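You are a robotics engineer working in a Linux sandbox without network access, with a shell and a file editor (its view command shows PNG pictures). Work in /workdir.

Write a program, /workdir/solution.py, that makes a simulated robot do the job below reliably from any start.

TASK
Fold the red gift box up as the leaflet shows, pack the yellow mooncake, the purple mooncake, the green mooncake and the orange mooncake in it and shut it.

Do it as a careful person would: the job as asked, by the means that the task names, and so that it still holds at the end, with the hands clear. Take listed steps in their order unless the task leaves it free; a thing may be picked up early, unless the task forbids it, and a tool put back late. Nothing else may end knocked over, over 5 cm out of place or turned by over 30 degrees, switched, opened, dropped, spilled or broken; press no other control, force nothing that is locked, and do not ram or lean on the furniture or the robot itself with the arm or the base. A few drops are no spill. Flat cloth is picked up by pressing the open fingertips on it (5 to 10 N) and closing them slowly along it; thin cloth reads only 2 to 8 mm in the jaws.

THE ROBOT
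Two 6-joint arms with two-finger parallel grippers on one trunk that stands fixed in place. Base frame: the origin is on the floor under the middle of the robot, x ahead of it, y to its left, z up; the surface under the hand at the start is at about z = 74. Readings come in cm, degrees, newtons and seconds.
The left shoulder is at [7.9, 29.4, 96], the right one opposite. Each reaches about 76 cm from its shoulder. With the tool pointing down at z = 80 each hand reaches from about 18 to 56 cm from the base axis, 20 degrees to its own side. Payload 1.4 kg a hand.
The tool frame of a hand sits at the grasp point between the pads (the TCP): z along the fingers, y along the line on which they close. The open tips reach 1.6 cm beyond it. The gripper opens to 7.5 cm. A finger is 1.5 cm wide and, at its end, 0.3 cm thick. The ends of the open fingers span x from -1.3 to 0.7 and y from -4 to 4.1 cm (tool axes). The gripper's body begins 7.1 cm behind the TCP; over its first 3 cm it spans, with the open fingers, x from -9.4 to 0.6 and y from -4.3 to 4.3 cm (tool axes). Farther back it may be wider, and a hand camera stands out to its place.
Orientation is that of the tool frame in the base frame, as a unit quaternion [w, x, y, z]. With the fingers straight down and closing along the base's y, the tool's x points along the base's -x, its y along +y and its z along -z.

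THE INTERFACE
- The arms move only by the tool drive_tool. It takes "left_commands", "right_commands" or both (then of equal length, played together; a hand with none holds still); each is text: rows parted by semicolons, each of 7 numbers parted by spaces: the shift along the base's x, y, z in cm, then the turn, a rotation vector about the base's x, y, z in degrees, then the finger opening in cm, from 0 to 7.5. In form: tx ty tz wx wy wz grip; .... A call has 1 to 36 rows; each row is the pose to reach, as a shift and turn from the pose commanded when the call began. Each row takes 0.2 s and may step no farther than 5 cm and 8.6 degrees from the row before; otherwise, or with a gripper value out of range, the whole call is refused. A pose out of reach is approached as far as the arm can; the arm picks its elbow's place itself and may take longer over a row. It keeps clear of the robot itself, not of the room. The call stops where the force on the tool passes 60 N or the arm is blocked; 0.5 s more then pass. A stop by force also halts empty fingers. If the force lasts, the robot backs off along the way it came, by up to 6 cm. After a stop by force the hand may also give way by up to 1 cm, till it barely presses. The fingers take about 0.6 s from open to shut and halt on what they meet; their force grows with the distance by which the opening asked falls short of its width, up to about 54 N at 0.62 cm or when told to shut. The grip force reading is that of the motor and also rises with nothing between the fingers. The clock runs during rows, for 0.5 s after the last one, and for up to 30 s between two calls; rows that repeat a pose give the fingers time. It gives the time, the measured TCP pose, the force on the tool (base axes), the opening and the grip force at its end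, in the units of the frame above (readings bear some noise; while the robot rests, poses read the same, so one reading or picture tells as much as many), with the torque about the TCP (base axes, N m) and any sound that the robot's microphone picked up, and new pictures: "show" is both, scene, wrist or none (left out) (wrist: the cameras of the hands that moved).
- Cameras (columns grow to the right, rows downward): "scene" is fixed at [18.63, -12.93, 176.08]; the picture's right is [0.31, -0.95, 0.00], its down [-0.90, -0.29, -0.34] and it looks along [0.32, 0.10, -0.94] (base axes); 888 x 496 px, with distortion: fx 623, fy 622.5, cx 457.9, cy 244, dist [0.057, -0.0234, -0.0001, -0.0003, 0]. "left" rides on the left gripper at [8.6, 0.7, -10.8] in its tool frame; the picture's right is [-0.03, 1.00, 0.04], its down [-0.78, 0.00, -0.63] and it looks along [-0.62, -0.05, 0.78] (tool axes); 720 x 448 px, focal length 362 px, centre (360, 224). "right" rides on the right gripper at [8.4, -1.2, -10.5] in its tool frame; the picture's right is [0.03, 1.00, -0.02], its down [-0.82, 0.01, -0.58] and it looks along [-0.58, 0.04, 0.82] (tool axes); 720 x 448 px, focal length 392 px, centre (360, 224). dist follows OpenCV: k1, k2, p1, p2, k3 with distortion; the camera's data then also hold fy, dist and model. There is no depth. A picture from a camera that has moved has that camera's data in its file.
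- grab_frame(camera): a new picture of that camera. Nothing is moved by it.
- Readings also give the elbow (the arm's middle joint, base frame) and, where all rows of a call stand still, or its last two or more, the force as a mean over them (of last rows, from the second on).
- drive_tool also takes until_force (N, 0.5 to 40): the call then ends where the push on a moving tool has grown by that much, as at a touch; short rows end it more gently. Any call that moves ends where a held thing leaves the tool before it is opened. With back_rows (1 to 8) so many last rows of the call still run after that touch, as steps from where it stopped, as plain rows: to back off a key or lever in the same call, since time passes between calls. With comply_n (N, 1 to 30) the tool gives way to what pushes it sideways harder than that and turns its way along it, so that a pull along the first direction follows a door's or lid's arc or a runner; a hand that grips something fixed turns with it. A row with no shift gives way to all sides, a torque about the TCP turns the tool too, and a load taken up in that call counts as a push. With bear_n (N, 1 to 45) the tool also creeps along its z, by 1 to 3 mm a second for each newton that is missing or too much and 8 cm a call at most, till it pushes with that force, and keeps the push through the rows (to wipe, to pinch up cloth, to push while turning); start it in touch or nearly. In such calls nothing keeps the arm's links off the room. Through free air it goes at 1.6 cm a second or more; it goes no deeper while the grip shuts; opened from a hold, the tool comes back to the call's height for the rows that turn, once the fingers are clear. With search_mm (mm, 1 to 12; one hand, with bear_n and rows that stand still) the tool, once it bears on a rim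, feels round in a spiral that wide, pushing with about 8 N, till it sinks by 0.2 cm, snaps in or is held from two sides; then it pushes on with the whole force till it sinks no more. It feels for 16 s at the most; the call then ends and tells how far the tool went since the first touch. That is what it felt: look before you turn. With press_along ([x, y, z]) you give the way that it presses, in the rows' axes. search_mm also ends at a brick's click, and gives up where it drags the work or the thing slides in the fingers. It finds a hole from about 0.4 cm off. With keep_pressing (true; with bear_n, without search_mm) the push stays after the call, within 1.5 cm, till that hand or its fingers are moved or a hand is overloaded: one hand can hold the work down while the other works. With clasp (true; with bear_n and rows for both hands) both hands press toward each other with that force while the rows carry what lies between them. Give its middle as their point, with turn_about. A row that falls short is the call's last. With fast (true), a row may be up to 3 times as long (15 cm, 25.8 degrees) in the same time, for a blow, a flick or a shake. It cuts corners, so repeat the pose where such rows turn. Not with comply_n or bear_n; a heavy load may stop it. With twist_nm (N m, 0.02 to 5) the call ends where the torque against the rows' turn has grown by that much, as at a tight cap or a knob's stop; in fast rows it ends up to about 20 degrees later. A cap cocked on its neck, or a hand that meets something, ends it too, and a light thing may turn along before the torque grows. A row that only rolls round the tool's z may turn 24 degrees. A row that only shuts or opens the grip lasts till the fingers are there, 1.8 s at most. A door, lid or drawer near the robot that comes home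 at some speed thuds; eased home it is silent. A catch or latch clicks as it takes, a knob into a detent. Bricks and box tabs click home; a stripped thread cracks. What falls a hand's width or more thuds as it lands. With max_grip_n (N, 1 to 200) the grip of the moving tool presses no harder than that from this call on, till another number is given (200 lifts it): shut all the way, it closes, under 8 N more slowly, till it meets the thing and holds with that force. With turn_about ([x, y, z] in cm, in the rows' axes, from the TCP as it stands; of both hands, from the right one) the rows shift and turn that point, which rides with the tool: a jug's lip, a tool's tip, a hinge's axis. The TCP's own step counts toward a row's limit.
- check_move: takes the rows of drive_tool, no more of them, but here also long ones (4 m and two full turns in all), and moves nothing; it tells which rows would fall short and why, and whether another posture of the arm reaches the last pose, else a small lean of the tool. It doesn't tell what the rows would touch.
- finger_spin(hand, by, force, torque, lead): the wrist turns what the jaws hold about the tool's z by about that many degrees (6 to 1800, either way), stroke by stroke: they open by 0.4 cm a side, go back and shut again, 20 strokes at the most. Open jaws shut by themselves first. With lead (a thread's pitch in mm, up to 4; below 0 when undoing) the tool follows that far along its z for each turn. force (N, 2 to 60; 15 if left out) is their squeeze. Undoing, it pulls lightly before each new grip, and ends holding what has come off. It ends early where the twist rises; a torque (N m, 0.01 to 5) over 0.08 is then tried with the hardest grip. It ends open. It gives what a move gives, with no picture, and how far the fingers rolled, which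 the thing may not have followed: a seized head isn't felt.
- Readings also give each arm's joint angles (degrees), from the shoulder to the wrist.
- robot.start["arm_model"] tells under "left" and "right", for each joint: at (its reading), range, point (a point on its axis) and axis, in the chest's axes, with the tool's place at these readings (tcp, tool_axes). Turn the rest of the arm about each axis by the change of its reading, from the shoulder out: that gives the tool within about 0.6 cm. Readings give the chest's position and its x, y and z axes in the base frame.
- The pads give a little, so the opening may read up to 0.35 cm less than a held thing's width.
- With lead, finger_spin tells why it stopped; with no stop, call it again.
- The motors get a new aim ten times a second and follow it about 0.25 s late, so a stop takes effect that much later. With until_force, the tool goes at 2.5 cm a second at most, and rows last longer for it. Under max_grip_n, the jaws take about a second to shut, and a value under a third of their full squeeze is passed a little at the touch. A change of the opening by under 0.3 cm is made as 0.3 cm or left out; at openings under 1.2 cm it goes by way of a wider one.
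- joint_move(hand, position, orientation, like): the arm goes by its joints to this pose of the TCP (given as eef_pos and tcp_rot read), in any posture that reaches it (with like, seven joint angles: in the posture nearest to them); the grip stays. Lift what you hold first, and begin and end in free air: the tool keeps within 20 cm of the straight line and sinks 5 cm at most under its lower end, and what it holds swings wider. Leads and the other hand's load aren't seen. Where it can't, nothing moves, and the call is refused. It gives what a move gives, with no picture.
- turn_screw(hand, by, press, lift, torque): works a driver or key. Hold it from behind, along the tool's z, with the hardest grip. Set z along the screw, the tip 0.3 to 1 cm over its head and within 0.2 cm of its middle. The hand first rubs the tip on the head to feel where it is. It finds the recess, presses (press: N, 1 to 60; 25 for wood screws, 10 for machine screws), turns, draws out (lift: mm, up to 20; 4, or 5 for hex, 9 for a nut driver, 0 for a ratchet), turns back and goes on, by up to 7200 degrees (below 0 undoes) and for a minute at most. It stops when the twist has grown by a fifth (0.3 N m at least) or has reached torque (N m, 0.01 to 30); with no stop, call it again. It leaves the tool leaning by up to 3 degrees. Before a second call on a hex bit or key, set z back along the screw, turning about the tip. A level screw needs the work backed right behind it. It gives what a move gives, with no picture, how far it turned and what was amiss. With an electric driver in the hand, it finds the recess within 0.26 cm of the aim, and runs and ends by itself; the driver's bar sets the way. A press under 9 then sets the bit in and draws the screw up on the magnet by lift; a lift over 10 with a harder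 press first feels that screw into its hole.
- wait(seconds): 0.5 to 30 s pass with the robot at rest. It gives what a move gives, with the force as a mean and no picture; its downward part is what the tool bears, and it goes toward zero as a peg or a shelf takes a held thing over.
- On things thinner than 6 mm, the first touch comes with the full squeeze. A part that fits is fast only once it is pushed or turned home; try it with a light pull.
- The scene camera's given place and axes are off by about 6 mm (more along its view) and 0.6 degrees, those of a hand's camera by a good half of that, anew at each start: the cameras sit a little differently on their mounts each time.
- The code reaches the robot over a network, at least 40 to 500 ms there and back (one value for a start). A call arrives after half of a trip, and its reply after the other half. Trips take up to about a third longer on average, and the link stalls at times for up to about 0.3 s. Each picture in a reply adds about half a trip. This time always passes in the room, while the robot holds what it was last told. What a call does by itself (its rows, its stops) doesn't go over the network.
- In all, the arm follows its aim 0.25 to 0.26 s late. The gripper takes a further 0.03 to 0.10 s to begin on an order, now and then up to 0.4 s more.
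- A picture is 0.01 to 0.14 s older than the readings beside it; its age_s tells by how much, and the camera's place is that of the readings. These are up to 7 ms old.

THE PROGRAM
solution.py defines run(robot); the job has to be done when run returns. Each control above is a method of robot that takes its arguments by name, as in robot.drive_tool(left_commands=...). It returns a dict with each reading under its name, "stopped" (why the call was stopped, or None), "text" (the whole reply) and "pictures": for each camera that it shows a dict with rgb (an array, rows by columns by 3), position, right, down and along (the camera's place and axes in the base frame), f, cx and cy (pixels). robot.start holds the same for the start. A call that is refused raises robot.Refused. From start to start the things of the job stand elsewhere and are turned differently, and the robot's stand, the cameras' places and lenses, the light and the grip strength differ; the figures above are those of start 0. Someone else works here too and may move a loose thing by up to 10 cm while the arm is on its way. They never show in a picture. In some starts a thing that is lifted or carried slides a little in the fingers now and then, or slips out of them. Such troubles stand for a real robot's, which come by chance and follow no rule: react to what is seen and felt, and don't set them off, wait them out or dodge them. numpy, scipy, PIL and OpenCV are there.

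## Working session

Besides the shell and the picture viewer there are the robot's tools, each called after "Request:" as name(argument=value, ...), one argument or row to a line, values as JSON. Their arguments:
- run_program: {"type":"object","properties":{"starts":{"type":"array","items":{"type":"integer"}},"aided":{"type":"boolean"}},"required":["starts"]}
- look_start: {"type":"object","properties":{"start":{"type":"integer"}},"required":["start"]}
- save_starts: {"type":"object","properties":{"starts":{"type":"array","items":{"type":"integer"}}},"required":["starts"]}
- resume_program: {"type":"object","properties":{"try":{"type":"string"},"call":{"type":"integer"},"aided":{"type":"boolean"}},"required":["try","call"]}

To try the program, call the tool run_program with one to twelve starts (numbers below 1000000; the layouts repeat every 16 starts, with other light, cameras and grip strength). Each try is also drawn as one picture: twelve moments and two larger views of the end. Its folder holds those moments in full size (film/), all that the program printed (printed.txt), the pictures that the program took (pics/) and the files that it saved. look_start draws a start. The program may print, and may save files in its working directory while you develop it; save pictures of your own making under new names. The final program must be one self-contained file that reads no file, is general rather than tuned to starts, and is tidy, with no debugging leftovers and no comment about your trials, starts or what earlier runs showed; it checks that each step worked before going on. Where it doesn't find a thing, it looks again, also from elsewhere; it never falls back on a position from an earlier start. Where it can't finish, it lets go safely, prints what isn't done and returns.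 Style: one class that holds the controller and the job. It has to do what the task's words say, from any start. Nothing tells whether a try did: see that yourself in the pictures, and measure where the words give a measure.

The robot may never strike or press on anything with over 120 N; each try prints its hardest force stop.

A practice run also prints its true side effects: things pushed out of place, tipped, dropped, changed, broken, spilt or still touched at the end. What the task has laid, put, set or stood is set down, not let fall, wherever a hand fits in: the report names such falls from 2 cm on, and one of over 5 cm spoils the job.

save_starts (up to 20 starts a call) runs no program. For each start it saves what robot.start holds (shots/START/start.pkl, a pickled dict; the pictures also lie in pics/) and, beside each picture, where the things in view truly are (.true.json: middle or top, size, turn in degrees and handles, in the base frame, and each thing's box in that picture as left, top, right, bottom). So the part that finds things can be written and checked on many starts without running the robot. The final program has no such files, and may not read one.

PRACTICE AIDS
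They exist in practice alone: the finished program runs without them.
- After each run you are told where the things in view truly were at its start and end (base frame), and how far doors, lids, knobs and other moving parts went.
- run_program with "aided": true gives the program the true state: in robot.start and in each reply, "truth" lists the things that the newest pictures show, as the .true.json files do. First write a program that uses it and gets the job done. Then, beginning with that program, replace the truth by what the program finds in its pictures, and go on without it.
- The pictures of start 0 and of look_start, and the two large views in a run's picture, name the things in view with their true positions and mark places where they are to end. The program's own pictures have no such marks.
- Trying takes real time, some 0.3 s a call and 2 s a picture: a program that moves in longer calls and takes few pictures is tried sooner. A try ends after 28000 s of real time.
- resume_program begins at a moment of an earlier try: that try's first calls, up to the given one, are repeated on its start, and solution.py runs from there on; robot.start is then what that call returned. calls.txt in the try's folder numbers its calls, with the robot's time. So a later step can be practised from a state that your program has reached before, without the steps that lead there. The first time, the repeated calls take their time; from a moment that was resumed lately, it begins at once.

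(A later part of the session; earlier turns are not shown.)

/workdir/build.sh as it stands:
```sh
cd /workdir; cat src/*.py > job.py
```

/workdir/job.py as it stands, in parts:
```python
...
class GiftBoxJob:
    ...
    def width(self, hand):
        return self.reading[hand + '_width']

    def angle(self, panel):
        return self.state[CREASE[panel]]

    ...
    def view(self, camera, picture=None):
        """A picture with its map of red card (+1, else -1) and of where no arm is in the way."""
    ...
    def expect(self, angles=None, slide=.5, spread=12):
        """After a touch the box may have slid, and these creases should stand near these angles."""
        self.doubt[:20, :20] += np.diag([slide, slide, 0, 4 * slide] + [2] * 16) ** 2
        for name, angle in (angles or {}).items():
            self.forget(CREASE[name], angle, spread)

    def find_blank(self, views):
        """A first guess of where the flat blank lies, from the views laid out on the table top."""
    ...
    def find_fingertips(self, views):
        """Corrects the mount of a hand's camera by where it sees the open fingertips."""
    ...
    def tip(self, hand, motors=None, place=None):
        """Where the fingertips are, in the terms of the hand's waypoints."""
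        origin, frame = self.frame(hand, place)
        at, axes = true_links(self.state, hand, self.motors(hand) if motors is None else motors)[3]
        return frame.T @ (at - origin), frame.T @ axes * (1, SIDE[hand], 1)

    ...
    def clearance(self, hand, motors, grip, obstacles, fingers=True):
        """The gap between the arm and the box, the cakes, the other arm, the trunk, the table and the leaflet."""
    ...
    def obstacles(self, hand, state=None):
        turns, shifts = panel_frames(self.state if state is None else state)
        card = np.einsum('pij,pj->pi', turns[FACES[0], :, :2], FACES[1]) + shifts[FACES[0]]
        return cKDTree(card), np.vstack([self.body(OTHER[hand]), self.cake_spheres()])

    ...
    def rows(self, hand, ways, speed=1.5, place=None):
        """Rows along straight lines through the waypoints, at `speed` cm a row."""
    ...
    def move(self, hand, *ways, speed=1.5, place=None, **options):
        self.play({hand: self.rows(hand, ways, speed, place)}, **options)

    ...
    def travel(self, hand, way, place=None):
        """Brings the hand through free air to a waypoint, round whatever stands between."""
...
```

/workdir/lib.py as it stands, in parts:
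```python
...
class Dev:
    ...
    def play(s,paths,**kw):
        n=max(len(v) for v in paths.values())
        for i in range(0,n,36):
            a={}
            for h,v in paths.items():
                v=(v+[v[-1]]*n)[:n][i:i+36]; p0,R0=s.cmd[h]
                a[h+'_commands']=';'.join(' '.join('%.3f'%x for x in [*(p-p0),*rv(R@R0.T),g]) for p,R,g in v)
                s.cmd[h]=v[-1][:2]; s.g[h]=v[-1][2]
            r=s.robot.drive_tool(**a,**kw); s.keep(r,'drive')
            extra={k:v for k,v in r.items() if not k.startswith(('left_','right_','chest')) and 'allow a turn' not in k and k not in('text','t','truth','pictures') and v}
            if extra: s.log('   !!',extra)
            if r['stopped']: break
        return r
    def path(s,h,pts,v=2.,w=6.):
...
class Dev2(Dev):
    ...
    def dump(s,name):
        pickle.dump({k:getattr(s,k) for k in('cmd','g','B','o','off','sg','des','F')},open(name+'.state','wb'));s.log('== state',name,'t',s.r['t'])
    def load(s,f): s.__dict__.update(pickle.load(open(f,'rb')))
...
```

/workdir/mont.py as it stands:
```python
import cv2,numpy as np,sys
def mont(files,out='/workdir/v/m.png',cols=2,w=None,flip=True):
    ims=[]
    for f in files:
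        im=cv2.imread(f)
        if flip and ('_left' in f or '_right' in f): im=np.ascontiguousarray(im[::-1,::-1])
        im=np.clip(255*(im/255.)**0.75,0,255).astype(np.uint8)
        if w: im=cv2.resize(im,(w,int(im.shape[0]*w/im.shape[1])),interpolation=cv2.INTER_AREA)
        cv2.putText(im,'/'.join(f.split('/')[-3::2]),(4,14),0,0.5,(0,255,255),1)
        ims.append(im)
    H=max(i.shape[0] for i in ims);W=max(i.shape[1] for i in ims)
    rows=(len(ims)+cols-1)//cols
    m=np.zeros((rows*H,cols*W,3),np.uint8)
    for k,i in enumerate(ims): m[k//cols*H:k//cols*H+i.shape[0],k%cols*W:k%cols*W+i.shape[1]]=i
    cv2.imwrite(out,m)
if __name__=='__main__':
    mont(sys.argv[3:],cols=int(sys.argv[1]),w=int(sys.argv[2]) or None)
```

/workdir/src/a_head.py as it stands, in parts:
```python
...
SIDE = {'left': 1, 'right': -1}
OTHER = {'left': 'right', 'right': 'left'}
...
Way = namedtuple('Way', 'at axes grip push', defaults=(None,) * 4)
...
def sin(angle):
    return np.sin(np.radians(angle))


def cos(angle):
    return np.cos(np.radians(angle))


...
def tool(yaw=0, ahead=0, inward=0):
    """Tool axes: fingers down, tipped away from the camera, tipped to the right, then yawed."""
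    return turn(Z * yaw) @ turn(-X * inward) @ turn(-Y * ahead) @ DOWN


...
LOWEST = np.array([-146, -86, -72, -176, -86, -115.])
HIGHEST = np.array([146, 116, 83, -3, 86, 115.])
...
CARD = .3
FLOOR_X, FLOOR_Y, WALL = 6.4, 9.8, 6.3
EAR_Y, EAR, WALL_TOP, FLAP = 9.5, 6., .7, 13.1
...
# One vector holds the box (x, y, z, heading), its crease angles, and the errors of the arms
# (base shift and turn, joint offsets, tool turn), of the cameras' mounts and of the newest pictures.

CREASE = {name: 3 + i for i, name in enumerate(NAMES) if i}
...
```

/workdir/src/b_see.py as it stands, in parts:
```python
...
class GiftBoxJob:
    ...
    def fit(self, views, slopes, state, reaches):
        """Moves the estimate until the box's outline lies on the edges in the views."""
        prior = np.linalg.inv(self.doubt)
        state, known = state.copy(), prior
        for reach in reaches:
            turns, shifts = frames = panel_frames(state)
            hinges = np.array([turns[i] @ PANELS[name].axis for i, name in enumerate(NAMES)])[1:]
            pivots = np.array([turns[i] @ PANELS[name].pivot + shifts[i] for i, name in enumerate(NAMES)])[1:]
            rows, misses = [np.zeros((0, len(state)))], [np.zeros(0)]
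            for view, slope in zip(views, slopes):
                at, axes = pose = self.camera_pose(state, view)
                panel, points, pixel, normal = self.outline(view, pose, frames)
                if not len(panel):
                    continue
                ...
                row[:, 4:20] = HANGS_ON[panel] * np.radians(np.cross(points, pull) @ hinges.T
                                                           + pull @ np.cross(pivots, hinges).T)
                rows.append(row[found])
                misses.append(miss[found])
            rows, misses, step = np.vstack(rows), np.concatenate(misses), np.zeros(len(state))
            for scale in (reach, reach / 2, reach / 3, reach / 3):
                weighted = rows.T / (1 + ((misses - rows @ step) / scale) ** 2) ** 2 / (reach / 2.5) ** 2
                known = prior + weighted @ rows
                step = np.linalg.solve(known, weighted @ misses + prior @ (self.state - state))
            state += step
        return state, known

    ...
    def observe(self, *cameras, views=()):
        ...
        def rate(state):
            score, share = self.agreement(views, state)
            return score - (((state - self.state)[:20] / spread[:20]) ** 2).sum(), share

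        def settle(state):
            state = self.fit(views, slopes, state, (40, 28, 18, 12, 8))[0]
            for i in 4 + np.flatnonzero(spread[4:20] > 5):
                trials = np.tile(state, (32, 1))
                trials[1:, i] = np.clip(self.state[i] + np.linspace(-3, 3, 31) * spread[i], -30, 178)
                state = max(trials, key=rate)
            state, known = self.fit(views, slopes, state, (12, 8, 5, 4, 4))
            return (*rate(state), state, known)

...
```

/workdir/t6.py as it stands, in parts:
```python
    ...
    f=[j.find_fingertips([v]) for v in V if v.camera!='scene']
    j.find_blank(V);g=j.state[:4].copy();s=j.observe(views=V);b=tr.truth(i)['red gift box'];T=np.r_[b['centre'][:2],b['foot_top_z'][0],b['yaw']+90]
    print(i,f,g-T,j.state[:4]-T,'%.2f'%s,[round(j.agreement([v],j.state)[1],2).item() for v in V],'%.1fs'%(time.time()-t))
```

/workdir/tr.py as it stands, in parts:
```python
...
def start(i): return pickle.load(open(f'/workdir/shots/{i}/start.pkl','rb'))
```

```bash
cd /workdir; cat > src/d_job.py <<'EOF'
    # ------------------------------------------------------------------------ handling

    def park(self, hand):
        self.travel(hand, Way((33, 34, 97), tool(0, 15), 7.5), WORLD)

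    def gaze(self, hand, axes, target=(0, 0, 2), distance=30):
        """Puts the hand where its camera has the target in clear view beside the open fingers."""
        at = target - axes @ (distance * np.array([-.42, 0, .9]) + (8.4, .8, -12.3))
        self.travel(hand, Way(at, axes, 7.5))

    def survey(self):
        """Finds the blank and learns, by looking at it from several sides, where the hands truly are."""
        views = [self.view(camera, picture) for camera, picture in self.robot.start['pictures'].items()]
        self.find_blank(views)
        self.observe(views=views)
        self.first_place = self.state[:4].copy()
        self.park('right')
        for hand in SIDE:
            views = []
            for yaw, ahead, inward, distance in ((-10, 20, 25, 30), (-65, 25, 0, 30), (-30, 25, -15, 34), (15, 10, 25, 34)):
                self.gaze(hand, tool(yaw - SIDE[hand] * self.state[3], ahead, inward), (5, 3, 0), distance)
                views.append(self.view(hand))
                self.observe(views=views[-1:])
            self.find_fingertips(views)
            self.park(hand)
        self.observe('scene')
        self.first_place = self.state[:4].copy()

    def hold_down(self, hand, at, axes, grip=6, force=22):
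        """Pins the card to the table with both fingertips."""
        spot = np.array([*at, CARD])
        self.travel(hand, Way(spot + 4 * Z, axes, grip))
        self.move(hand, Way(spot + Z), Way(spot), Way(), Way(push=-force * Z), speed=1)

    def let_up(self, hand, height=4):
        self.move(hand, Way(push=0 * Z), Way(self.tip(hand)[0] + height * Z))

    def pry(self, hand, hinge, length, rise, force=6):
        """Lifts a flat flap by the friction of one pad on its edge, so that it stays ajar."""
        axes = tool(0, 8, 10)
        hinge = np.array([*hinge, 0]) - 1.5 * axes[:, 1]
        self.travel(hand, Way(hinge + (length + 1) * Y + 4 * Z, axes, 3))
        self.move(hand, Way(hinge + (length + 1) * Y - .3 * Z), Way(), Way(push=-1.5 * Z),
                  Way(hinge + (length - 2.5) * Y), speed=.5)
        hinge += (self.tip(hand)[0] - hinge - length * Y) * (0, 1, 1)
        spokes = [cos(a) * Y + sin(a) * Z for a in np.linspace(0, rise, 6)[1:]]
        self.move(hand, Way(hinge + length * Y, push=-force * Y - 2 * Z), speed=1)
        self.move(hand, *(Way(hinge + length * spoke, push=-force * spoke) for spoke in spokes), speed=.4)
        self.move(hand, Way(hinge + (length + 1) * spokes[-1] + 1.5 * Y, push=0 * Z))

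    @staticmethod
    def on_ear(end, wall, ear, up, out, slant, grip):
        """The waypoint with the jaws astride an ear, for these angles of the wall and of the ear."""
        rise = np.array([end * cos(wall), 0, sin(wall)])
        face = np.array([-end * sin(wall), 0, cos(wall)])
        spoke, across = cos(ear) * Y + sin(ear) * face, sin(ear) * Y - cos(ear) * face
        along = -cos(slant) * spoke - sin(slant) * rise
        at = (end * FLOOR_X, EAR_Y, CARD / 2) + up * rise + out * spoke - across * (grip - CARD) / 2
        return Way(at, np.array([np.cross(across, along), across, along]).T, grip)

    def raise_wall(self, wall, hand):
        """Lifts a long wall from the table by one of its ears."""
        end, helper, ear = END[wall], OTHER[hand], f'{hand} {wall} ear'
        self.hold_down(helper, (end * 8.7, 3), tool(-30, 25) if end > 0 else tool(-60, 20), 3)
        self.pry(hand, (end * 8.7, EAR_Y), EAR, 52)
        self.expect({ear: 18})
        self.observe(hand, helper, 'scene')
        self.let_up(helper)
        self.hold_down(helper, (0 if end > 0 else 1, 2), tool(-45, 28) if end > 0 else tool(-60, 25))
        first, last = (-8, 35) if end > 0 else (25, 50)
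        under = self.on_ear(end, 0, 37, 2.6, 0, first, 2.5)
        self.travel(hand, under._replace(at=under.at + 8 * Y + 3 * Z))
        self.move(hand, Way(under.at + 7.5 * Y + .4 * Z), Way(under.at + 5 * Y + .4 * Z),
                  self.on_ear(end, 0, 40, 3, 4, first, 2.5), self.on_ear(end, 0, 45, 4, 2.5, first, 1.5),
                  self.on_ear(end, 0, 52, 4, 2.5, first, .7), speed=.7)
        self.move(hand, *(self.on_ear(end, 85 * t, 52, 4 - .5 * t, 2.5, first + (last - first) * t, .7)
                          for t in np.linspace(0, 1, 9)), speed=.5)
        self.view(helper)
        at, axes = self.tip(hand)
        self.move(hand, Way(grip=3), Way(at - 7 * axes[:, 2]))
        self.expect({ear: 25, wall + ' wall': 38})
        self.observe(hand, helper, 'scene')

    def crease_wall(self, wall, hand):
        """Folds a raised wall right over, so that it springs back to upright."""
        end, helper = END[wall], OTHER[hand]
        self.let_up(helper)
        self.hold_down(helper, (end * 1.5, 19.5), tool(-60, 20), 6)

        def behind(angle, axes=None):
            return Way((end * (FLOOR_X + 4.5 * cos(angle) + .7 * sin(angle)), 6,
                        CARD / 2 + 4.5 * sin(angle) - .3 * cos(angle)), axes)

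        if end > 0:
            self.travel(hand, Way((FLOOR_X + 5.5, 18, 3), tool(0, 0, 55), 0))
            ways = [Way((FLOOR_X + 5.5, 16, 1.2)), Way((FLOOR_X + 4.5, 12, 1.5)), behind(70), behind(90)]
            axes = tool(0, 10, 35)
        else:
            axes = tool(-35, 30)
            self.travel(hand, Way((-FLOOR_X - 7.5, 6, 3), axes, 0))
            ways = [behind(70), behind(90)]
        self.move(hand, *ways, behind(110), behind(130, axes), behind(150), behind(172), speed=.8)
        self.move(hand, Way(push=-8 * Z))
        self.move(hand, behind(150)._replace(push=0 * Z), behind(125), behind(100, tool(0, 0, 55) if end > 0 else None), behind(60), speed=1)
        self.move(hand, Way((end * (FLOOR_X + 6), 16 if end > 0 else 8, 6)))
        self.expect({wall + ' wall': 85})
        self.gaze(hand, tool(-40, 20, 10))
        self.observe(hand, helper, 'scene')

EOF
cat >> src/a_head.py <<'EOF'
WORLD = np.zeros(4)
END = {'front': -1, 'back': 1}
EOF
cat > dev.py <<'EOF'
from job import *
import pickle,time,os,sys,traceback,shutil
np.set_printoptions(suppress=True,linewidth=220,precision=1)
def ab(n): return ''.join(x[0] for x in n.split()) if n!='lid' else 'lid'
class Spy:
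    def __init__(s,robot,job): s.robot=robot;s.job=job;s.start=robot.start;s.Refused=robot.Refused
    def __getattr__(s,n):
        f=getattr(s.robot,n)
        def g(**k):
            s.job.n+=1;r=f(**k);s.job.note(r);return r
        return g
class Dev(GiftBoxJob):
    def __init__(s,robot):
        s.n=0;s.T={};s.fresh={};s.f=open('log.txt','w');s.nobs=0
        super().__init__(Spy(robot,s));s.note(robot.start);shutil.copy('/workdir/job.py','job_used.py')
    def log(s,*a): print(*a,file=s.f,flush=True)
    def note(s,r):
        for e in r.get('truth') or []:
            n=e['name'].replace('red gift box ','');s.T[n]=e;s.fresh[n]=s.n
        ex={k:v for k,v in r.items() if not k.startswith(('left_','right_','chest')) and 'allow a turn' not in k and k not in('text','t','truth','pictures') and v}
        if ex: s.log('   !!',ex)
    def tru(s,since,changed=False):
        o=[];last=s.__dict__.setdefault('last',{})
        for n,e in s.T.items():
            if s.fresh[n]<since: continue
            if 'now' in e: v='%s=%.0f'%(ab(n),e['now']);key=np.array([e['now']/2.])
            elif n=='red gift box': v='box(%.1f %.1f %.1f %d t%d)'%(*e['centre'],e['yaw']+90,e['tilt']);key=np.r_[np.array(e['centre'])*4,e['yaw']/1.5,e['tilt']/1.5]
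            elif 'cake' in n: v='%s(%.1f %.1f %.1f %d t%d)'%(n[:3],*e['centre'],e['yaw'],e['tilt']);key=np.r_[np.array(e['centre'])*4,e['yaw']/2,e['tilt']/2]
            else: continue
            if n not in last or np.abs(key-last[n]).max()>=1:
                if n in last or 'now' not in e or abs(e['now'])>2: o.append(v)
                last[n]=key
        return ' '.join(o)
    def play(s,rows,**k):
        who=[f.name for f in traceback.extract_stack() if f.name not in('play','move','<lambda>')][-1];info=[]
        for h,R in rows.items():
            ob=s.obstacles(h);c=np.min([s.clearance(h,m,g,ob,who=='travel') for m,g,_ in R[::2]+R[-1:]],0);M=np.array([m for m,_,_ in R])
            lim=''.join(str(i+1) for i in np.flatnonzero(((M<=LOWEST+.01)|(M>=HIGHEST-.01)).any(0)))
            info.append(' '.join('%s:%.1f'%(n,v) for n,v in zip(('arm','card','table','trunk','leaf'),c) if v<(.5 if n!='card' or who=='travel' else -9))+(' LIM'+lim if lim else ''))
        try: super().play(rows,**k)
        finally:
            for h,i in zip(rows,info):
                p=s.tip(h)[0];s.log(' %3d %-9s'%(s.n,who[:9]),h[0],p,'e',p-s.tip(h,s.aim[h])[0],'w%.1f'%s.width(h),i,s.tru(s.n))
    def observe(s,*cams,views=()):
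        n0=s.n;views=list(views)+[s.view(c) for c in cams];t=time.process_time()
        pickle.dump(dict(state=s.state.copy(),doubt=s.doubt.copy(),T={k:v for k,v in s.T.items() if s.fresh[k]>=n0},reading={k:v for k,v in s.reading.items() if k!='pictures'},cakes=s.cakes,red_level=s.red_level,
            views=[(v.camera,dict(v.picture,rgb=cv2.imencode('.jpg',v.picture['rgb'],[1,97,cv2.IMWRITE_JPEG_SAMPLING_FACTOR,cv2.IMWRITE_JPEG_SAMPLING_FACTOR_444])[1])) for v in views]),open('obs%03d.pkl'%s.n,'wb'))
        r=super().observe(views=views);b=s.T.get('red gift box');sd=np.sqrt(np.diag(s.doubt))
        d=s.state[:4]-(np.r_[b['centre'][:2],b['centre'][2]-.15,b['yaw']+90] if b else 0)
        s.log(' %3d OBS %s %.2f'%(s.n,''.join(v.camera[0] for v in views),r),d,*['%s=%.0f%s%s'%(ab(n),s.angle(n),'?' if sd[i]>4 else '','(%.0f)'%s.T[n]['now'] if s.fresh.get(n,-1)>=n0 and abs(s.T[n]['now']-s.angle(n))>3 else '') for n,i in CREASE.items() if abs(s.angle(n))>3 or (s.fresh.get(n,-1)>=n0 and abs(s.T[n]['now'])>3)],'%.1fs'%(time.process_time()-t))
        return r
    def go(s,steps,resume=None):
        if resume:
            d=pickle.load(open('/workdir/runs/%s/at%03d.pkl'%resume,'rb'));d.pop('T');d.pop('fresh');s.__dict__.update(d)
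        for st in steps:
            s.log('==',st,'from call',s.n,'t',s.reading['t'])
            try: exec(st,globals(),dict(s=s))
            except Exception: s.log(traceback.format_exc()[-600:]);break
            s.mark()
    def mark(s):
        pickle.dump({k:v for k,v in s.__dict__.items() if k not in('robot','f','reading')},open('at%03d.pkl'%s.n,'wb'))
EOF
cat > go.sh <<'EOF'
# usage: go.sh "step;step" [try call]
cd /workdir; sh build.sh; python3 -c "import job" || exit 1
R=None; [ -n "$2" ] && R="('$2',$3)"
cat > solution.py <<EOT
import sys; sys.path.insert(0,'/workdir')
from dev import *
def run(robot): Dev(robot).go("""$1""".split(';'),$R)
EOT
EOF
cat > lg.sh <<'EOF'
cd /workdir; n=$(ls runs | tail -1 | cut -c1-3); for d in runs/${n}_*; do echo "## $d"; grep -v -E "${1:-^$}" $d/log.txt; done
EOF
sh go.sh "s.survey();s.raise_wall('back','left');s.crease_wall('back','left');s.let_up('right');s.raise_wall('front','left');s.crease_wall('front','left')"
```

```text
(no output)
```

Request:
run_program(
  starts=[0],
  aided=true,
)

```text
start 0: the program ran to its end; ended at 115 s after 55 calls; force stops 0; side effects: none; picture: runs/017_start0/film.png
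truly, at the start (base frame, cm): red gift box middle [41.1, 4.8, 74.2], turned -88.0 degrees; yellow mooncake middle [48.2, 31.4, 75.2], turned -49.0 degrees; red gift box inside top [41.5, 4.8, 74.3], turned -88.0 degrees; purple mooncake middle [59.1, -26.0, 75.2], turned -62.0 degrees; green mooncake middle [50.6, 41.9, 75.2], turned 158.0 degrees; orange mooncake middle [30.7, -20.9, 75.2], turned 83.0 degrees; red gift box right front ear middle [32.0, -7.8, 74.2], turned to -0.0 degrees (shut 90.0, open 0.0); red gift box front wall middle [31.6, 4.5, 74.2], turned to 0.0 degrees (shut 90.0, open 0.0); red gift box left front ear middle [31.3, 16.9, 74.2], turned to -0.0 degrees (shut 90.0, open 0.0); red gift box left wall top middle [40.6, 21.3, 74.2], turned to 0.0 degrees (shut 90.0, open 0.0); red gift box left outer wall middle [40.7, 17.8, 74.2], turned to 0.0 degrees (shut 90.0, open 0.0); red gift box left inner wall middle [40.5, 24.7, 74.2], turned to 0.0 degrees (shut 90.0, open 0.0); red gift box right outer wall middle [41.5, -8.2, 74.2], turned to 0.0 degrees (shut 90.0, open 0.0); red gift box right wall top middle [41.6, -11.7, 74.2], turned to 0.0 degrees (shut 90.0, open 0.0); red gift box right inner wall middle [41.7, -15.1, 74.2], turned to 0.0 degrees (shut 90.0, open 0.0); red gift box left back ear middle [50.1, 17.4, 74.2], turned to 0.0 degrees (shut 90.0, open 0.0)
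truly, at the end (base frame, cm): red gift box middle [40.9, 4.7, 74.2], turned -88.0 degrees; yellow mooncake middle [47.8, 31.2, 75.2], turned -52.0 degrees; red gift box inside top [41.3, 4.7, 74.3], turned -88.0 degrees; purple mooncake middle [59.1, -26.0, 75.2], turned -62.0 degrees; green mooncake middle [50.6, 41.9, 75.2], turned 158.0 degrees; orange mooncake middle [30.7, -20.9, 75.2], turned 83.0 degrees; red gift box front wall middle [31.4, 4.3, 74.2], turned to -0.0 degrees (shut 90.0, open 0.0); red gift box right front ear middle [32.0, -8.0, 74.3], turned to 1.3 degrees (shut 90.0, open 0.0); red gift box right outer wall middle [41.5, -8.3, 74.2], turned to 0.0 degrees (shut 90.0, open 0.0); red gift box right wall top middle [41.6, -11.7, 74.2], turned to -0.2 degrees (shut 90.0, open 0.0); red gift box left front ear middle [31.0, 16.7, 74.2], turned to 0.1 degrees (shut 90.0, open 0.0); red gift box right inner wall middle [41.7, -15.2, 74.2], turned to 0.2 degrees (shut 90.0, open 0.0); red gift box left outer wall middle [40.4, 17.7, 74.2], turned to 0.7 degrees (shut 90.0, open 0.0); red gift box right back ear middle [50.8, -7.2, 74.3], turned to 1.3 degrees (shut 90.0, open 0.0); red gift box back wall middle [50.5, 5.1, 74.2], turned to 0.0 degrees (shut 90.0, open 0.0); red gift box left wall top middle [40.3, 21.2, 74.3], turned to -0.1 degrees (shut 90.0, open 0.0)
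truly, parts that move: red gift box right front ear turns from 90 (shut) to 0 (open) degrees: -0 at the start, -0 to 4.2 on the way, 1.3 at the end; red gift box front wall turns from 90 (shut) to 0 (open) degrees: 0 at the start, 0 to 0 on the way, -0 at the end; red gift box left front ear turns from 90 (shut) to 0 (open) degrees: -0 at the start, -0 to 0.1 on the way, 0.1 at the end; red gift box left wall top turns from 90 (shut) to 0 (open) degrees: 0 at the start, -0.1 to 0 on the way, -0.1 at the end; red gift box left outer wall turns from 90 (shut) to 0 (open) degrees: 0 at the start, -0.6 to 0.7 on the way, 0.7 at the end; red gift box left inner wall turns from 90 (shut) to 0 (open) degrees: 0 at the start, 0 to 0 on the way, -0 at the end; red gift box right outer wall turns from 90 (shut) to 0 (open) degrees: 0 at the start, 0 to 5.2 on the way, 0 at the end; red gift box right wall top turns from 90 (shut) to 0 (open) degrees: 0 at the start, -0.2 to 4.6 on the way, -0.2 at the end
```

```bash
sh /workdir/lg.sh
```

```text
## runs/017_start0
   !! {'arm_model': {'left': {'at': [17.38, 14.92, 0.0, 88.43, 76.74, 89.61, 16.83], 'range': [[-148.0, 173.0], [-88.0, 118.0], [0.0, 0.0], [2.0, 175.0], [-88.0, 88.0], [2.0, 178.0], [-118.0, 118.0]], 'point': [[6.0, 30.0, -4.09], [7.91, 29.4, 0.0], [7.91, 29.4, 0.0], [14.4, 27.37, 25.51], [38.47, 19.83, 25.69], [42.23, 18.66, 18.28], [38.44, 19.82, 14.76]], 'axis': [[0.0, 0.0, -1.0], [0.2988, 0.9543, 0.0], [0.0, 0.0, 0.0], [0.2988, 0.9543, 0.0], [0.2988, 0.9543, 0.0], [0.9543, -0.2988, -0.0017], [0.0037, 0.0059, 1.0]], 'slides': [False, False, False, False, False, False, False], 'tcp': [34.0, 19.78, 1.67], 'tool_axes': [[-0.9999, 0.0096, 0.0036], [0.0096, 0.9999, -0.006], [-0.0037, -0.0059, -1.0]]}, 'right': {'at':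 [44.45, 17.27, 0.0, 91.42, 71.4, 89.3, 43.62], 'range': [[-148.0, 173.0], [-88.0, 118.0], [0.0, 0.0], [2.0, 175.0], [-88.0, 88.0], [2.0, 178.0], [-118.0, 118.0]], 'point': [[6.0, -30.0, -4.09], [7.43, -28.6, 0.0], [7.43, -28.6, 0.0], [13.02, -23.11, 25.21], [30.96, -5.51, 23.04], [33.77, -2.75, 15.64], [30.92, -5.49, 12.11]], 'axis': [[0.0, 0.0, 1.0], [-0.7003, 0.7138, 0.0], [0.0, 0.0, 0.0], [-0.7003, 0.7138, 0.0], [-0.7003, 0.7138, 0.0], [-0.7138, -0.7003, 0.0016], [-0.0097, 0.0077, -0.9999]], 'slides': [False, False, False, False, False, False, False], 'tcp': [26.39, -5.46, -0.94], 'tool_axes': [[-0.9998, -0.0146, 0.0096], [-0.0145, 0.9999, 0.0078], [-0.0097, 0.0077, -0.9999]]}}}
== s.survey() from call 0 t 0.0
   0 OBS srl 0.96 [ 0.1 -0.4 -0.2 -0.5] 0.1s
   1 travel    r [-9.3 38.2 23.2] e [-0.1  0.   0. ] w7.5  box(41.1 4.8 74.2 2 t0) yel(48.2 31.4 75.2 -49 t0) pur(59.1 -26.0 75.2 -62 t0) gre(50.6 41.9 75.2 158 t0) ora(30.7 -20.9 75.2 83 t0)
   2 travel    l [-3.1  9.3 11.4] e [-0.2  0.1 -0.2] w7.5  
   3 OBS l 0.86 [ 0.1 -0.4 -0.2 -0.5] 0.0s
   4 travel    l [ 0.2 11.8 11.4] e [-0.1 -0.1 -0.2] w7.5  
   5 OBS l 0.91 [ 0.  -0.5 -0.2 -0.5] 0.0s
   6 travel    l [-8.6  5.8 13.2] e [-0.2 -0.2 -0.2] w7.5  
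   7 OBS l 0.87 [-0.  -0.5 -0.1 -0.6] 0.0s
   8 travel    l [-5.1  7.6 15.7] e [ 0.1  0.4 -0.1] w7.5  
   9 OBS l 0.90 [-0.  -0.5 -0.1 -0.6] 0.0s
  10 travel    l [-7.3 30.  23. ] e [ 0.1  0.1 -0.1] w7.5  
  11 travel    r [-3.8  9.  11.1] e [-0.6  0.2 -0.5] w7.5  
  12 OBS r 0.81 [-0.  -0.5 -0.1 -0.6] 0.0s
  13 travel    r [-0.2 11.5 11.5] e [-0.1 -0.1 -0.1] w7.5  
  14 OBS r 0.89 [ 0.1 -0.4 -0.  -0.5] 0.0s
  15 travel    r [-8.9  5.3 13.3] e [-0.3 -0.1 -0.1] w7.5  
  16 OBS r 0.81 [ 0.1 -0.4 -0.  -0.5] 0.0s
  17 travel    r [-5.4  7.  15.4] e [ 0.   0.4 -0.3] w7.5  
  18 OBS r 0.82 [ 0.  -0.4 -0.  -0.5] 0.0s
  19 travel    r [-9.3 38.2 23.2] e [-0.   0.1  0. ] w7.5  
  20 OBS s 0.98 [ 0.1 -0.4 -0.2 -0.5] 0.0s
== s.raise_wall('back','left') from call 20 t 30.4
  21 travel    r [8.3 3.1 3.9] e [-0.4  0.1 -0.4] w3.0  
  22 hold_down r [ 7.8  3.3 -0.4] e [-0.9  0.3 -0.7] w3.0  
  23 travel    l [ 8.4 14.9  4. ] e [-0.3 -0.1 -0.3] w2.9  
  24 pry       l [ 8.5 13.7  0. ] e [-0.2  2.2 -0.3] w3.0  
  25 pry       l [ 8.6 13.7  0.2] e [-0.1  0.   0.2] w3.0  
  26 pry       l [ 8.5 12.4  3.9] e [-0.2  1.  -0.8] w3.0  lbe=39
  27 pry       l [ 8.3 13.7  5.2] e [-0.4  0.2 -0.3] w2.9  lbe=15
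  30 OBS lrs 0.87 [-0.3 -0.6  0.1 -0.7] lbe=13 0.2s
  31 let_up    r [8.3 2.9 4. ] e [-0.1 -0.1 -0.1] w3.0  
  32 travel    r [-0.4  2.2  3.9] e [-0.4  0.2 -0.4] w6.0  
  33 hold_down r [-1.   2.7 -0.3] e [-1.   0.7 -0.6] w6.0  
  34 travel    l [ 8.6 17.1  3.6] e [-0.4  0.2 -0.4] w2.4  
  35 raise_wal l [10.2 11.   1.8] e [-0.2  0.2 -0.4] w0.8  lbe=47
  36 raise_wal l [ 3.9 10.9  3.3] e [-0.7  0.1 -0.5] w0.7  lbe=29
  38 raise_wal l [ 0.1 14.5  7.9] e [0.1 0.  0.1] w3.0  
  41 OBS lrs 0.74 [-0.2 -0.4  0.1 -0.5] lbe=28 0.3s
== s.crease_wall('back','left') from call 41 t 75.2
  42 let_up    r [-1.1  2.9  3.7] e [-0.  -0.1  0.1] w6.0  
  43 travel    r [ 1.  19.8  3.9] e [-0.5  0.3 -0.4] w6.0  
  44 hold_down r [ 0.6 20.  -0.1] e [-0.9  0.5 -0.4] w6.0  
  45 travel    l [11.9 18.2  2.8] e [ 0.   0.2 -0.2] w0.0  
  46 crease_wa l [4.9 8.4 1. ] e [ 2.8  2.4 -0. ] w0.0  box(39.0 4.4 76.2 7 t9) yel(47.8 31.2 75.2 -52 t0) rfe=4 row=5 rwt=2 lbe=71 bw=3 rbe=4
  47 crease_wa l [ 4.5  8.6 -0.2] e [ 2.4  2.6 -1.3] w0.0  box(38.9 4.4 75.6 8 t7) lbe=74
  48 crease_wa l [8.5 7.  3.1] e [-0.8  1.  -0.8] w0.0  box(40.9 4.4 77.4 2 t13) rfe=2 rwt=5 riw=4 lbe=48 bw=-1
  49 crease_wa l [12.8 16.4  5.8] e [ 0.4  0.4 -0.2] w0.0  box(40.9 4.7 74.2 2 t0) row=0 rwt=-0 riw=0 lbe=38 rbe=1
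  50 travel    l [-6.7  7.1 13.8] e [-0.7  0.3 -0.5] w7.5  LIM4 
  53 OBS lrs 0.61 [-0.  -0.7  0.1 -0.3] bw=56 lbe=30 1.9s
== s.let_up('right') from call 53 t 108.0
  54 let_up    r [ 0.6 19.7  3.8] e [-0.1  0.2 -0.3] w6.0  
== s.raise_wall('front','left') from call 54 t 113.2
   !! {'right hand out of reach, approached as far as the arm can': 'row 7 (row 7: the arm would meet the other arm; short by 1.1 cm and 0.0 degrees)'}
  55 travel    r [-6.5  5.3  4.4] e [2.2 2.3 0.1] w3.0 arm:-2.6 
^^^^^^^^^^^^^^^^^^^
  File "/workdir/job.py", line 740, in hold_down
    self.travel(hand, Way(spot + 4 * Z, axes, grip))
    ~~~~~~~~~~~^^^^^^^^^^^^^^^^^^^^^^^^^^^^^^^^^^^^^
  File "/workdir/job.py", line 707, in travel
    self.play({hand: [(motors, grip, np.zeros(3)) for motors in best[1]]})
    ~~~~~~~~~^^^^^^^^^^^^^^^^^^^^^^^^^^^^^^^^^^^^^^^^^^^^^^^^^^^^^^^^^^^^^
  File "/workdir/dev.py", line 40, in play
    try: super().play(rows,**k)
         ~~~~~~~~~~~~^^^^^^^^^^
  File "/workdir/job.py", line 654, in play
    raise Unfinished('a move ended early')
job.Unfinished: a move ended early
```

```bash
cd /workdir; python3 - <<'EOF'
import re
s=open('src/d_job.py').read()
s=s.replace('''                  self.on_ear(end, 0, 40, 3, 4, first, 2.5), self.on_ear(end, 0, 45, 4, 2.5, first, 1.5),
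                  self.on_ear(end, 0, 52, 4, 2.5, first, .7), speed=.7)
        self.move(hand, *(self.on_ear(end, 85 * t, 52, 4 - .5 * t, 2.5, first + (last - first) * t, .7)
                          for t in np.linspace(0, 1, 9)), speed=.5)
''','''                  self.on_ear(end, 0, 40, 3, 4, first, 2.5), self.on_ear(end, 0, 50, 3.8, 2.8, first, 1.5), speed=.7)
        self.move(hand, self.on_ear(end, 0, 50, 3.8, 2.8, first, 0), *[Way()] * 5, max_grip_n=12)
        for part in np.linspace(0, 1, 10)[1:].reshape(3, 3):
            self.move(hand, *(self.on_ear(end, 85 * t, 50, 3.8 - .7 * t, 2.8, first + (last - first) * t, 0)
                              for t in part), speed=.5)
''')
s=s.replace('''        self.observe(hand, helper, 'scene')

''','''        self.observe(hand, helper, 'scene')

''')
s=s.rstrip('\n')+"\n        self.let_up(helper)\n        self.park(hand)\n\n"
open('src/d_job.py','w').write(s)
s=open('src/b_see.py').read()
s=s.replace('''        prior = np.linalg.inv(self.doubt)
        state, known = state.copy(), prior
''','''        prior = np.linalg.inv(self.doubt)
        before = np.where(np.diag(self.doubt) > LOOSE ** 2, state, self.state)
        state, known = state.copy(), prior
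''').replace("prior @ (self.state - state))","prior @ (before - state))")
s=s.replace("return score - (((state - self.state)[:20] / spread[:20]) ** 2).sum(), share","return score - np.minimum(((state - self.state)[:20] / spread[:20]) ** 2, 8).sum(), share")
s=s.replace('''            for i in 4 + np.flatnonzero(spread[4:20] > 5):
                trials = np.tile(state, (32, 1))
                trials[1:, i] = np.clip(self.state[i] + np.linspace(-3, 3, 31) * spread[i], -30, 178)
''','''            for i in 4 + np.flatnonzero(spread[4:20] > LOOSE):
                trials = np.tile(state, (32, 1))
                trials[1:, i] = np.linspace(0, 120, 31)
''')
open('src/b_see.py','w').write(s)
open('src/a_head.py','a').write("LOOSE = 6       # a crease angle in more doubt than this is searched for over its whole range\n")
s=open('dev.py').read()
s=s.replace("('text','t','truth','pictures')","('text','t','truth','pictures','arm_model')").replace("traceback.format_exc()[-600:]","'EXC',repr(sys.exc_info()[1]),[(f.name,f.lineno) for f in traceback.extract_tb(sys.exc_info()[2])][2:]")
s=s.replace("""p=s.tip(h)[0];s.log(' %3d %-9s'%(s.n,who[:9]),h[0],p,'e',p-s.tip(h,s.aim[h])[0],'w%.1f'%s.width(h),i,s.tru(s.n))""","""p=s.tip(h)[0];e=p-s.tip(h,s.aim[h])[0];t=s.tru(s.n);dull=who in('travel','let_up','hold_down') and not i and not t and np.abs(e).max()<1.3
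                s.log('%s%3d %s'%('.' if dull else ' ',s.n,who[:9]),h[0],fm(p),'e',fm(e),'w%.1f'%s.width(h),i,t)""")
s=s.replace("def ab(n)","def fm(v): return ','.join('%.1f'%x for x in v)\ndef ab(n)").replace("r),d,*[","r),fm(d),*[")
open('dev.py','w').write(s)
EOF
cat > lg.sh <<'EOF'
cd /workdir; n=$(ls runs | tail -1 | cut -c1-3); for d in runs/${n}_*; do echo "## $d"; sed -n "/${1:-==}/,\$p" $d/log.txt | grep -v -E "^\.|${2:-^$}"; done
EOF
sh go.sh "s.raise_wall('back','left');s.crease_wall('back','left');s.raise_wall('front','left');s.crease_wall('front','left')" 017_start0 20; sed -n 19,22p runs/017_start0/calls.txt | cut -c1-100
```

```text
19 30.4 s drive_tool
20 30.5 s grab_frame
21 35.1 s drive_tool
22 38.5 s drive_tool
```

Request:
resume_program(
  try="017_start0",
  call=20,
  aided=true,
)

```text
start 0: the program ran to its end; ended at 148 s after 52 calls; force stops 0; side effects: moon box is still touched; picture: runs/018_start0/film.png
truly, at the start (base frame, cm): red gift box middle [41.1, 4.8, 74.2], turned -88.0 degrees; yellow mooncake middle [48.2, 31.4, 75.2], turned -49.0 degrees; red gift box inside top [41.5, 4.8, 74.3], turned -88.0 degrees; purple mooncake middle [59.1, -26.0, 75.2], turned -62.0 degrees; green mooncake middle [50.6, 41.9, 75.2], turned 158.0 degrees; orange mooncake middle [30.7, -20.9, 75.2], turned 83.0 degrees; red gift box right front ear middle [32.0, -7.8, 74.2], turned to -0.0 degrees (shut 90.0, open 0.0); red gift box front wall middle [31.6, 4.5, 74.2], turned to 0.0 degrees (shut 90.0, open 0.0); red gift box left front ear middle [31.3, 16.9, 74.2], turned to -0.0 degrees (shut 90.0, open 0.0); red gift box left wall top middle [40.6, 21.3, 74.2], turned to 0.0 degrees (shut 90.0, open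 0.0); red gift box left outer wall middle [40.7, 17.8, 74.2], turned to 0.0 degrees (shut 90.0, open 0.0); red gift box left inner wall middle [40.5, 24.7, 74.2], turned to 0.0 degrees (shut 90.0, open 0.0); red gift box right outer wall middle [41.5, -8.2, 74.2], turned to 0.0 degrees (shut 90.0, open 0.0); red gift box right wall top middle [41.6, -11.7, 74.2], turned to 0.0 degrees (shut 90.0, open 0.0); red gift box right inner wall middle [41.7, -15.1, 74.2], turned to 0.0 degrees (shut 90.0, open 0.0); red gift box left back ear middle [50.1, 17.4, 74.2], turned to 0.0 degrees (shut 90.0, open 0.0)
truly, at the end (base frame, cm): red gift box middle [40.7, 4.6, 74.2], turned -87.0 degrees; yellow mooncake middle [48.0, 31.4, 75.2], turned -49.0 degrees; red gift box inside top [41.1, 4.6, 74.3], turned -87.0 degrees; purple mooncake middle [59.1, -26.0, 75.2], turned -62.0 degrees; green mooncake middle [50.6, 41.9, 75.2], turned 158.0 degrees; orange mooncake middle [30.7, -20.9, 75.2], turned 83.0 degrees; red gift box left front ear middle [30.7, 16.3, 75.1], turned to 17.5 degrees (shut 90.0, open 0.0); red gift box back wall middle [50.1, 5.0, 75.2], turned to 19.4 degrees (shut 90.0, open 0.0); red gift box left wall top middle [39.9, 21.0, 74.3], turned to -0.0 degrees (shut 90.0, open 0.0); red gift box right outer wall middle [41.3, -8.4, 74.2], turned to 0.0 degrees (shut 90.0, open 0.0); red gift box front wall middle [31.2, 4.1, 74.2], turned to 0.0 degrees (shut 90.0, open 0.0); red gift box left inner wall middle [39.7, 24.5, 74.3], turned to -0.1 degrees (shut 90.0, open 0.0); red gift box left outer wall middle [40.1, 17.5, 74.2], turned to 0.6 degrees (shut 90.0, open 0.0); red gift box right back ear middle [50.5, -7.4, 75.3], turned to 1.3 degrees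 (shut 90.0, open 0.0); red gift box right wall top middle [41.5, -11.9, 74.2], turned to -0.2 degrees (shut 90.0, open 0.0); red gift box right inner wall middle [41.6, -15.3, 74.2], turned to 0.2 degrees (shut 90.0, open 0.0)
truly, parts that move: red gift box right front ear turns from 90 (shut) to 0 (open) degrees: -0 at the start, -0 to 3.9 on the way, 1.3 at the end; red gift box front wall turns from 90 (shut) to 0 (open) degrees: 0 at the start, 0 to 0 on the way, 0 at the end; red gift box left front ear turns from 90 (shut) to 0 (open) degrees: -0 at the start, -0 to 43.9 on the way, 17.5 at the end; red gift box left wall top turns from 90 (shut) to 0 (open) degrees: 0 at the start, 0 to 0 on the way, -0 at the end; red gift box left outer wall turns from 90 (shut) to 0 (open) degrees: 0 at the start, -0.2 to 0.6 on the way, 0.6 at the end; red gift box left inner wall turns from 90 (shut) to 0 (open) degrees: 0 at the start, -0.1 to 0 on the way, -0.1 at the end; red gift box right outer wall turns from 90 (shut) to 0 (open) degrees: 0 at the start, 0 to 5.2 on the way, 0 at the end; red gift box right wall top turns from 90 (shut) to 0 (open) degrees: 0 at the start, -0.2 to 3.1 on the way, -0.2 at the end
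```

```bash
sh /workdir/lg.sh
```

```text
## runs/018_start0
== s.raise_wall('back','left') from call 20 t 30.5
  24 pry l 8.5,13.7,0.0 e -0.2,2.2,-0.2 w3.0  
  25 pry l 8.5,13.7,0.2 e -0.2,0.0,0.2 w3.0  
  26 pry l 8.5,12.5,3.8 e -0.2,1.1,-1.0 w3.0  lbe=37
  27 pry l 8.4,13.8,5.3 e -0.3,0.2,-0.2 w2.9  lbe=14
  30 OBS lrs 0.86 -0.3,-0.6,0.1,-0.7 lbe=11 0.2s
  35 raise_wal l 9.8,11.0,2.3 e -0.4,0.1,-0.4 w1.5  lbe=46
  36 raise_wal l 9.9,11.4,2.0 e -0.3,0.0,-0.2 w0.3  lbe=51
  37 raise_wal l 8.8,11.3,3.1 e 0.3,-0.1,-0.6 w0.4  bw=17
  38 raise_wal l 6.9,11.4,3.9 e 0.4,-0.0,-0.2 w0.6  lbe=54 bw=41
  39 raise_wal l 5.2,11.4,3.8 e 0.5,0.0,0.4 w0.8  lbe=58 bw=61
  41 raise_wal l 1.1,15.1,8.3 e 0.1,0.0,0.2 w3.0  lbe=30 bw=24
  44 OBS lrs 0.74 -0.2,-0.6,0.1,-0.6 bw=23 lbe=31 0.3s
== s.crease_wall('back','left') from call 44 t 79.0
  49 crease_wa l 7.1,9.2,1.3 e 5.1,3.2,0.2 w0.0  box(39.6 4.6 74.4 6 t1) lbe=78 bw=38
  50 crease_wa l 5.8,9.4,-0.1 e 3.8,3.4,-1.2 w0.1  box(39.3 4.5 74.2 6 t0) lbe=82 bw=30
  51 crease_wa l 9.0,7.5,3.3 e -0.2,1.5,-0.6 w0.1  box(40.6 4.3 76.8 3 t11) riw=3 rwt=3 lbe=46 rfe=4 row=5 bw=14 rbe=3 llw=-4
  52 crease_wa l 12.6,15.9,6.1 e 0.2,-0.1,0.1 w0.1  box(40.7 4.5 74.2 3 t0) riw=0 rwt=-0 lbe=42 rfe=1 row=0 llw=-2
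  53 travel l -6.7,7.1,13.9 e -0.7,0.3,-0.4 w7.5  LIM4 
  56 OBS lrs 0.84 -0.1,-0.6,0.1,-0.8 bw=18 lbe=31(42) 0.2s
  58 travel l -6.5,30.5,22.8 e -0.1,0.1,-0.1 w7.5  bw=19
== s.raise_wall('front','left') from call 58 t 118.2
  62 pry l -9.1,13.7,-0.0 e -0.4,2.2,-0.3 w3.0  
  63 pry l -9.1,13.7,0.1 e -0.4,0.0,0.2 w3.0  
  64 pry l -9.0,12.1,4.3 e -0.3,0.7,-0.4 w3.0  lfe=44
  65 pry l -9.1,13.6,5.3 e -0.4,0.0,-0.2 w3.0  lfe=18
  68 OBS lrs 0.85 -0.4,-0.5,0.1,-0.5 bw=18 lfe=18 lbe=33(42) 0.2s
   !! {'left hand out of reach, approached as far as the arm can': "row 7 (row 7: the arm would meet the robot's body; short by 1.4 cm and 9.0 degrees)"}
  72 travel l -8.6,16.2,2.7 e 0.4,-0.7,-1.3 w2.4 card:0.2 trunk:-2.1 
EXC Unfinished('a move ended early') [('raise_wall', 782), ('travel', 709), ('play', 41), ('play', 656)]
```

```bash
cd /workdir; ls runs/018_start0/pics/*.png | tr '\n' ' ' | sed 's#runs/018_start0/pics/##g'; P=runs/018_start0/pics; python3 mont.py 2 720 $P/*0_right.png $(ls $P/*_left.png | sed -n 3,4p) 2>&1 | tail -1
```

```text
026_scene.png 037_left.png 038_right.png 039_scene.png 052_right.png 054_left.png 056_right.png 057_scene.png 071_left.png 072_right.png 073_scene.png 085_left.png 086_right.png 087_scene.png TypeError: 'NoneType' object is not subscriptable
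```

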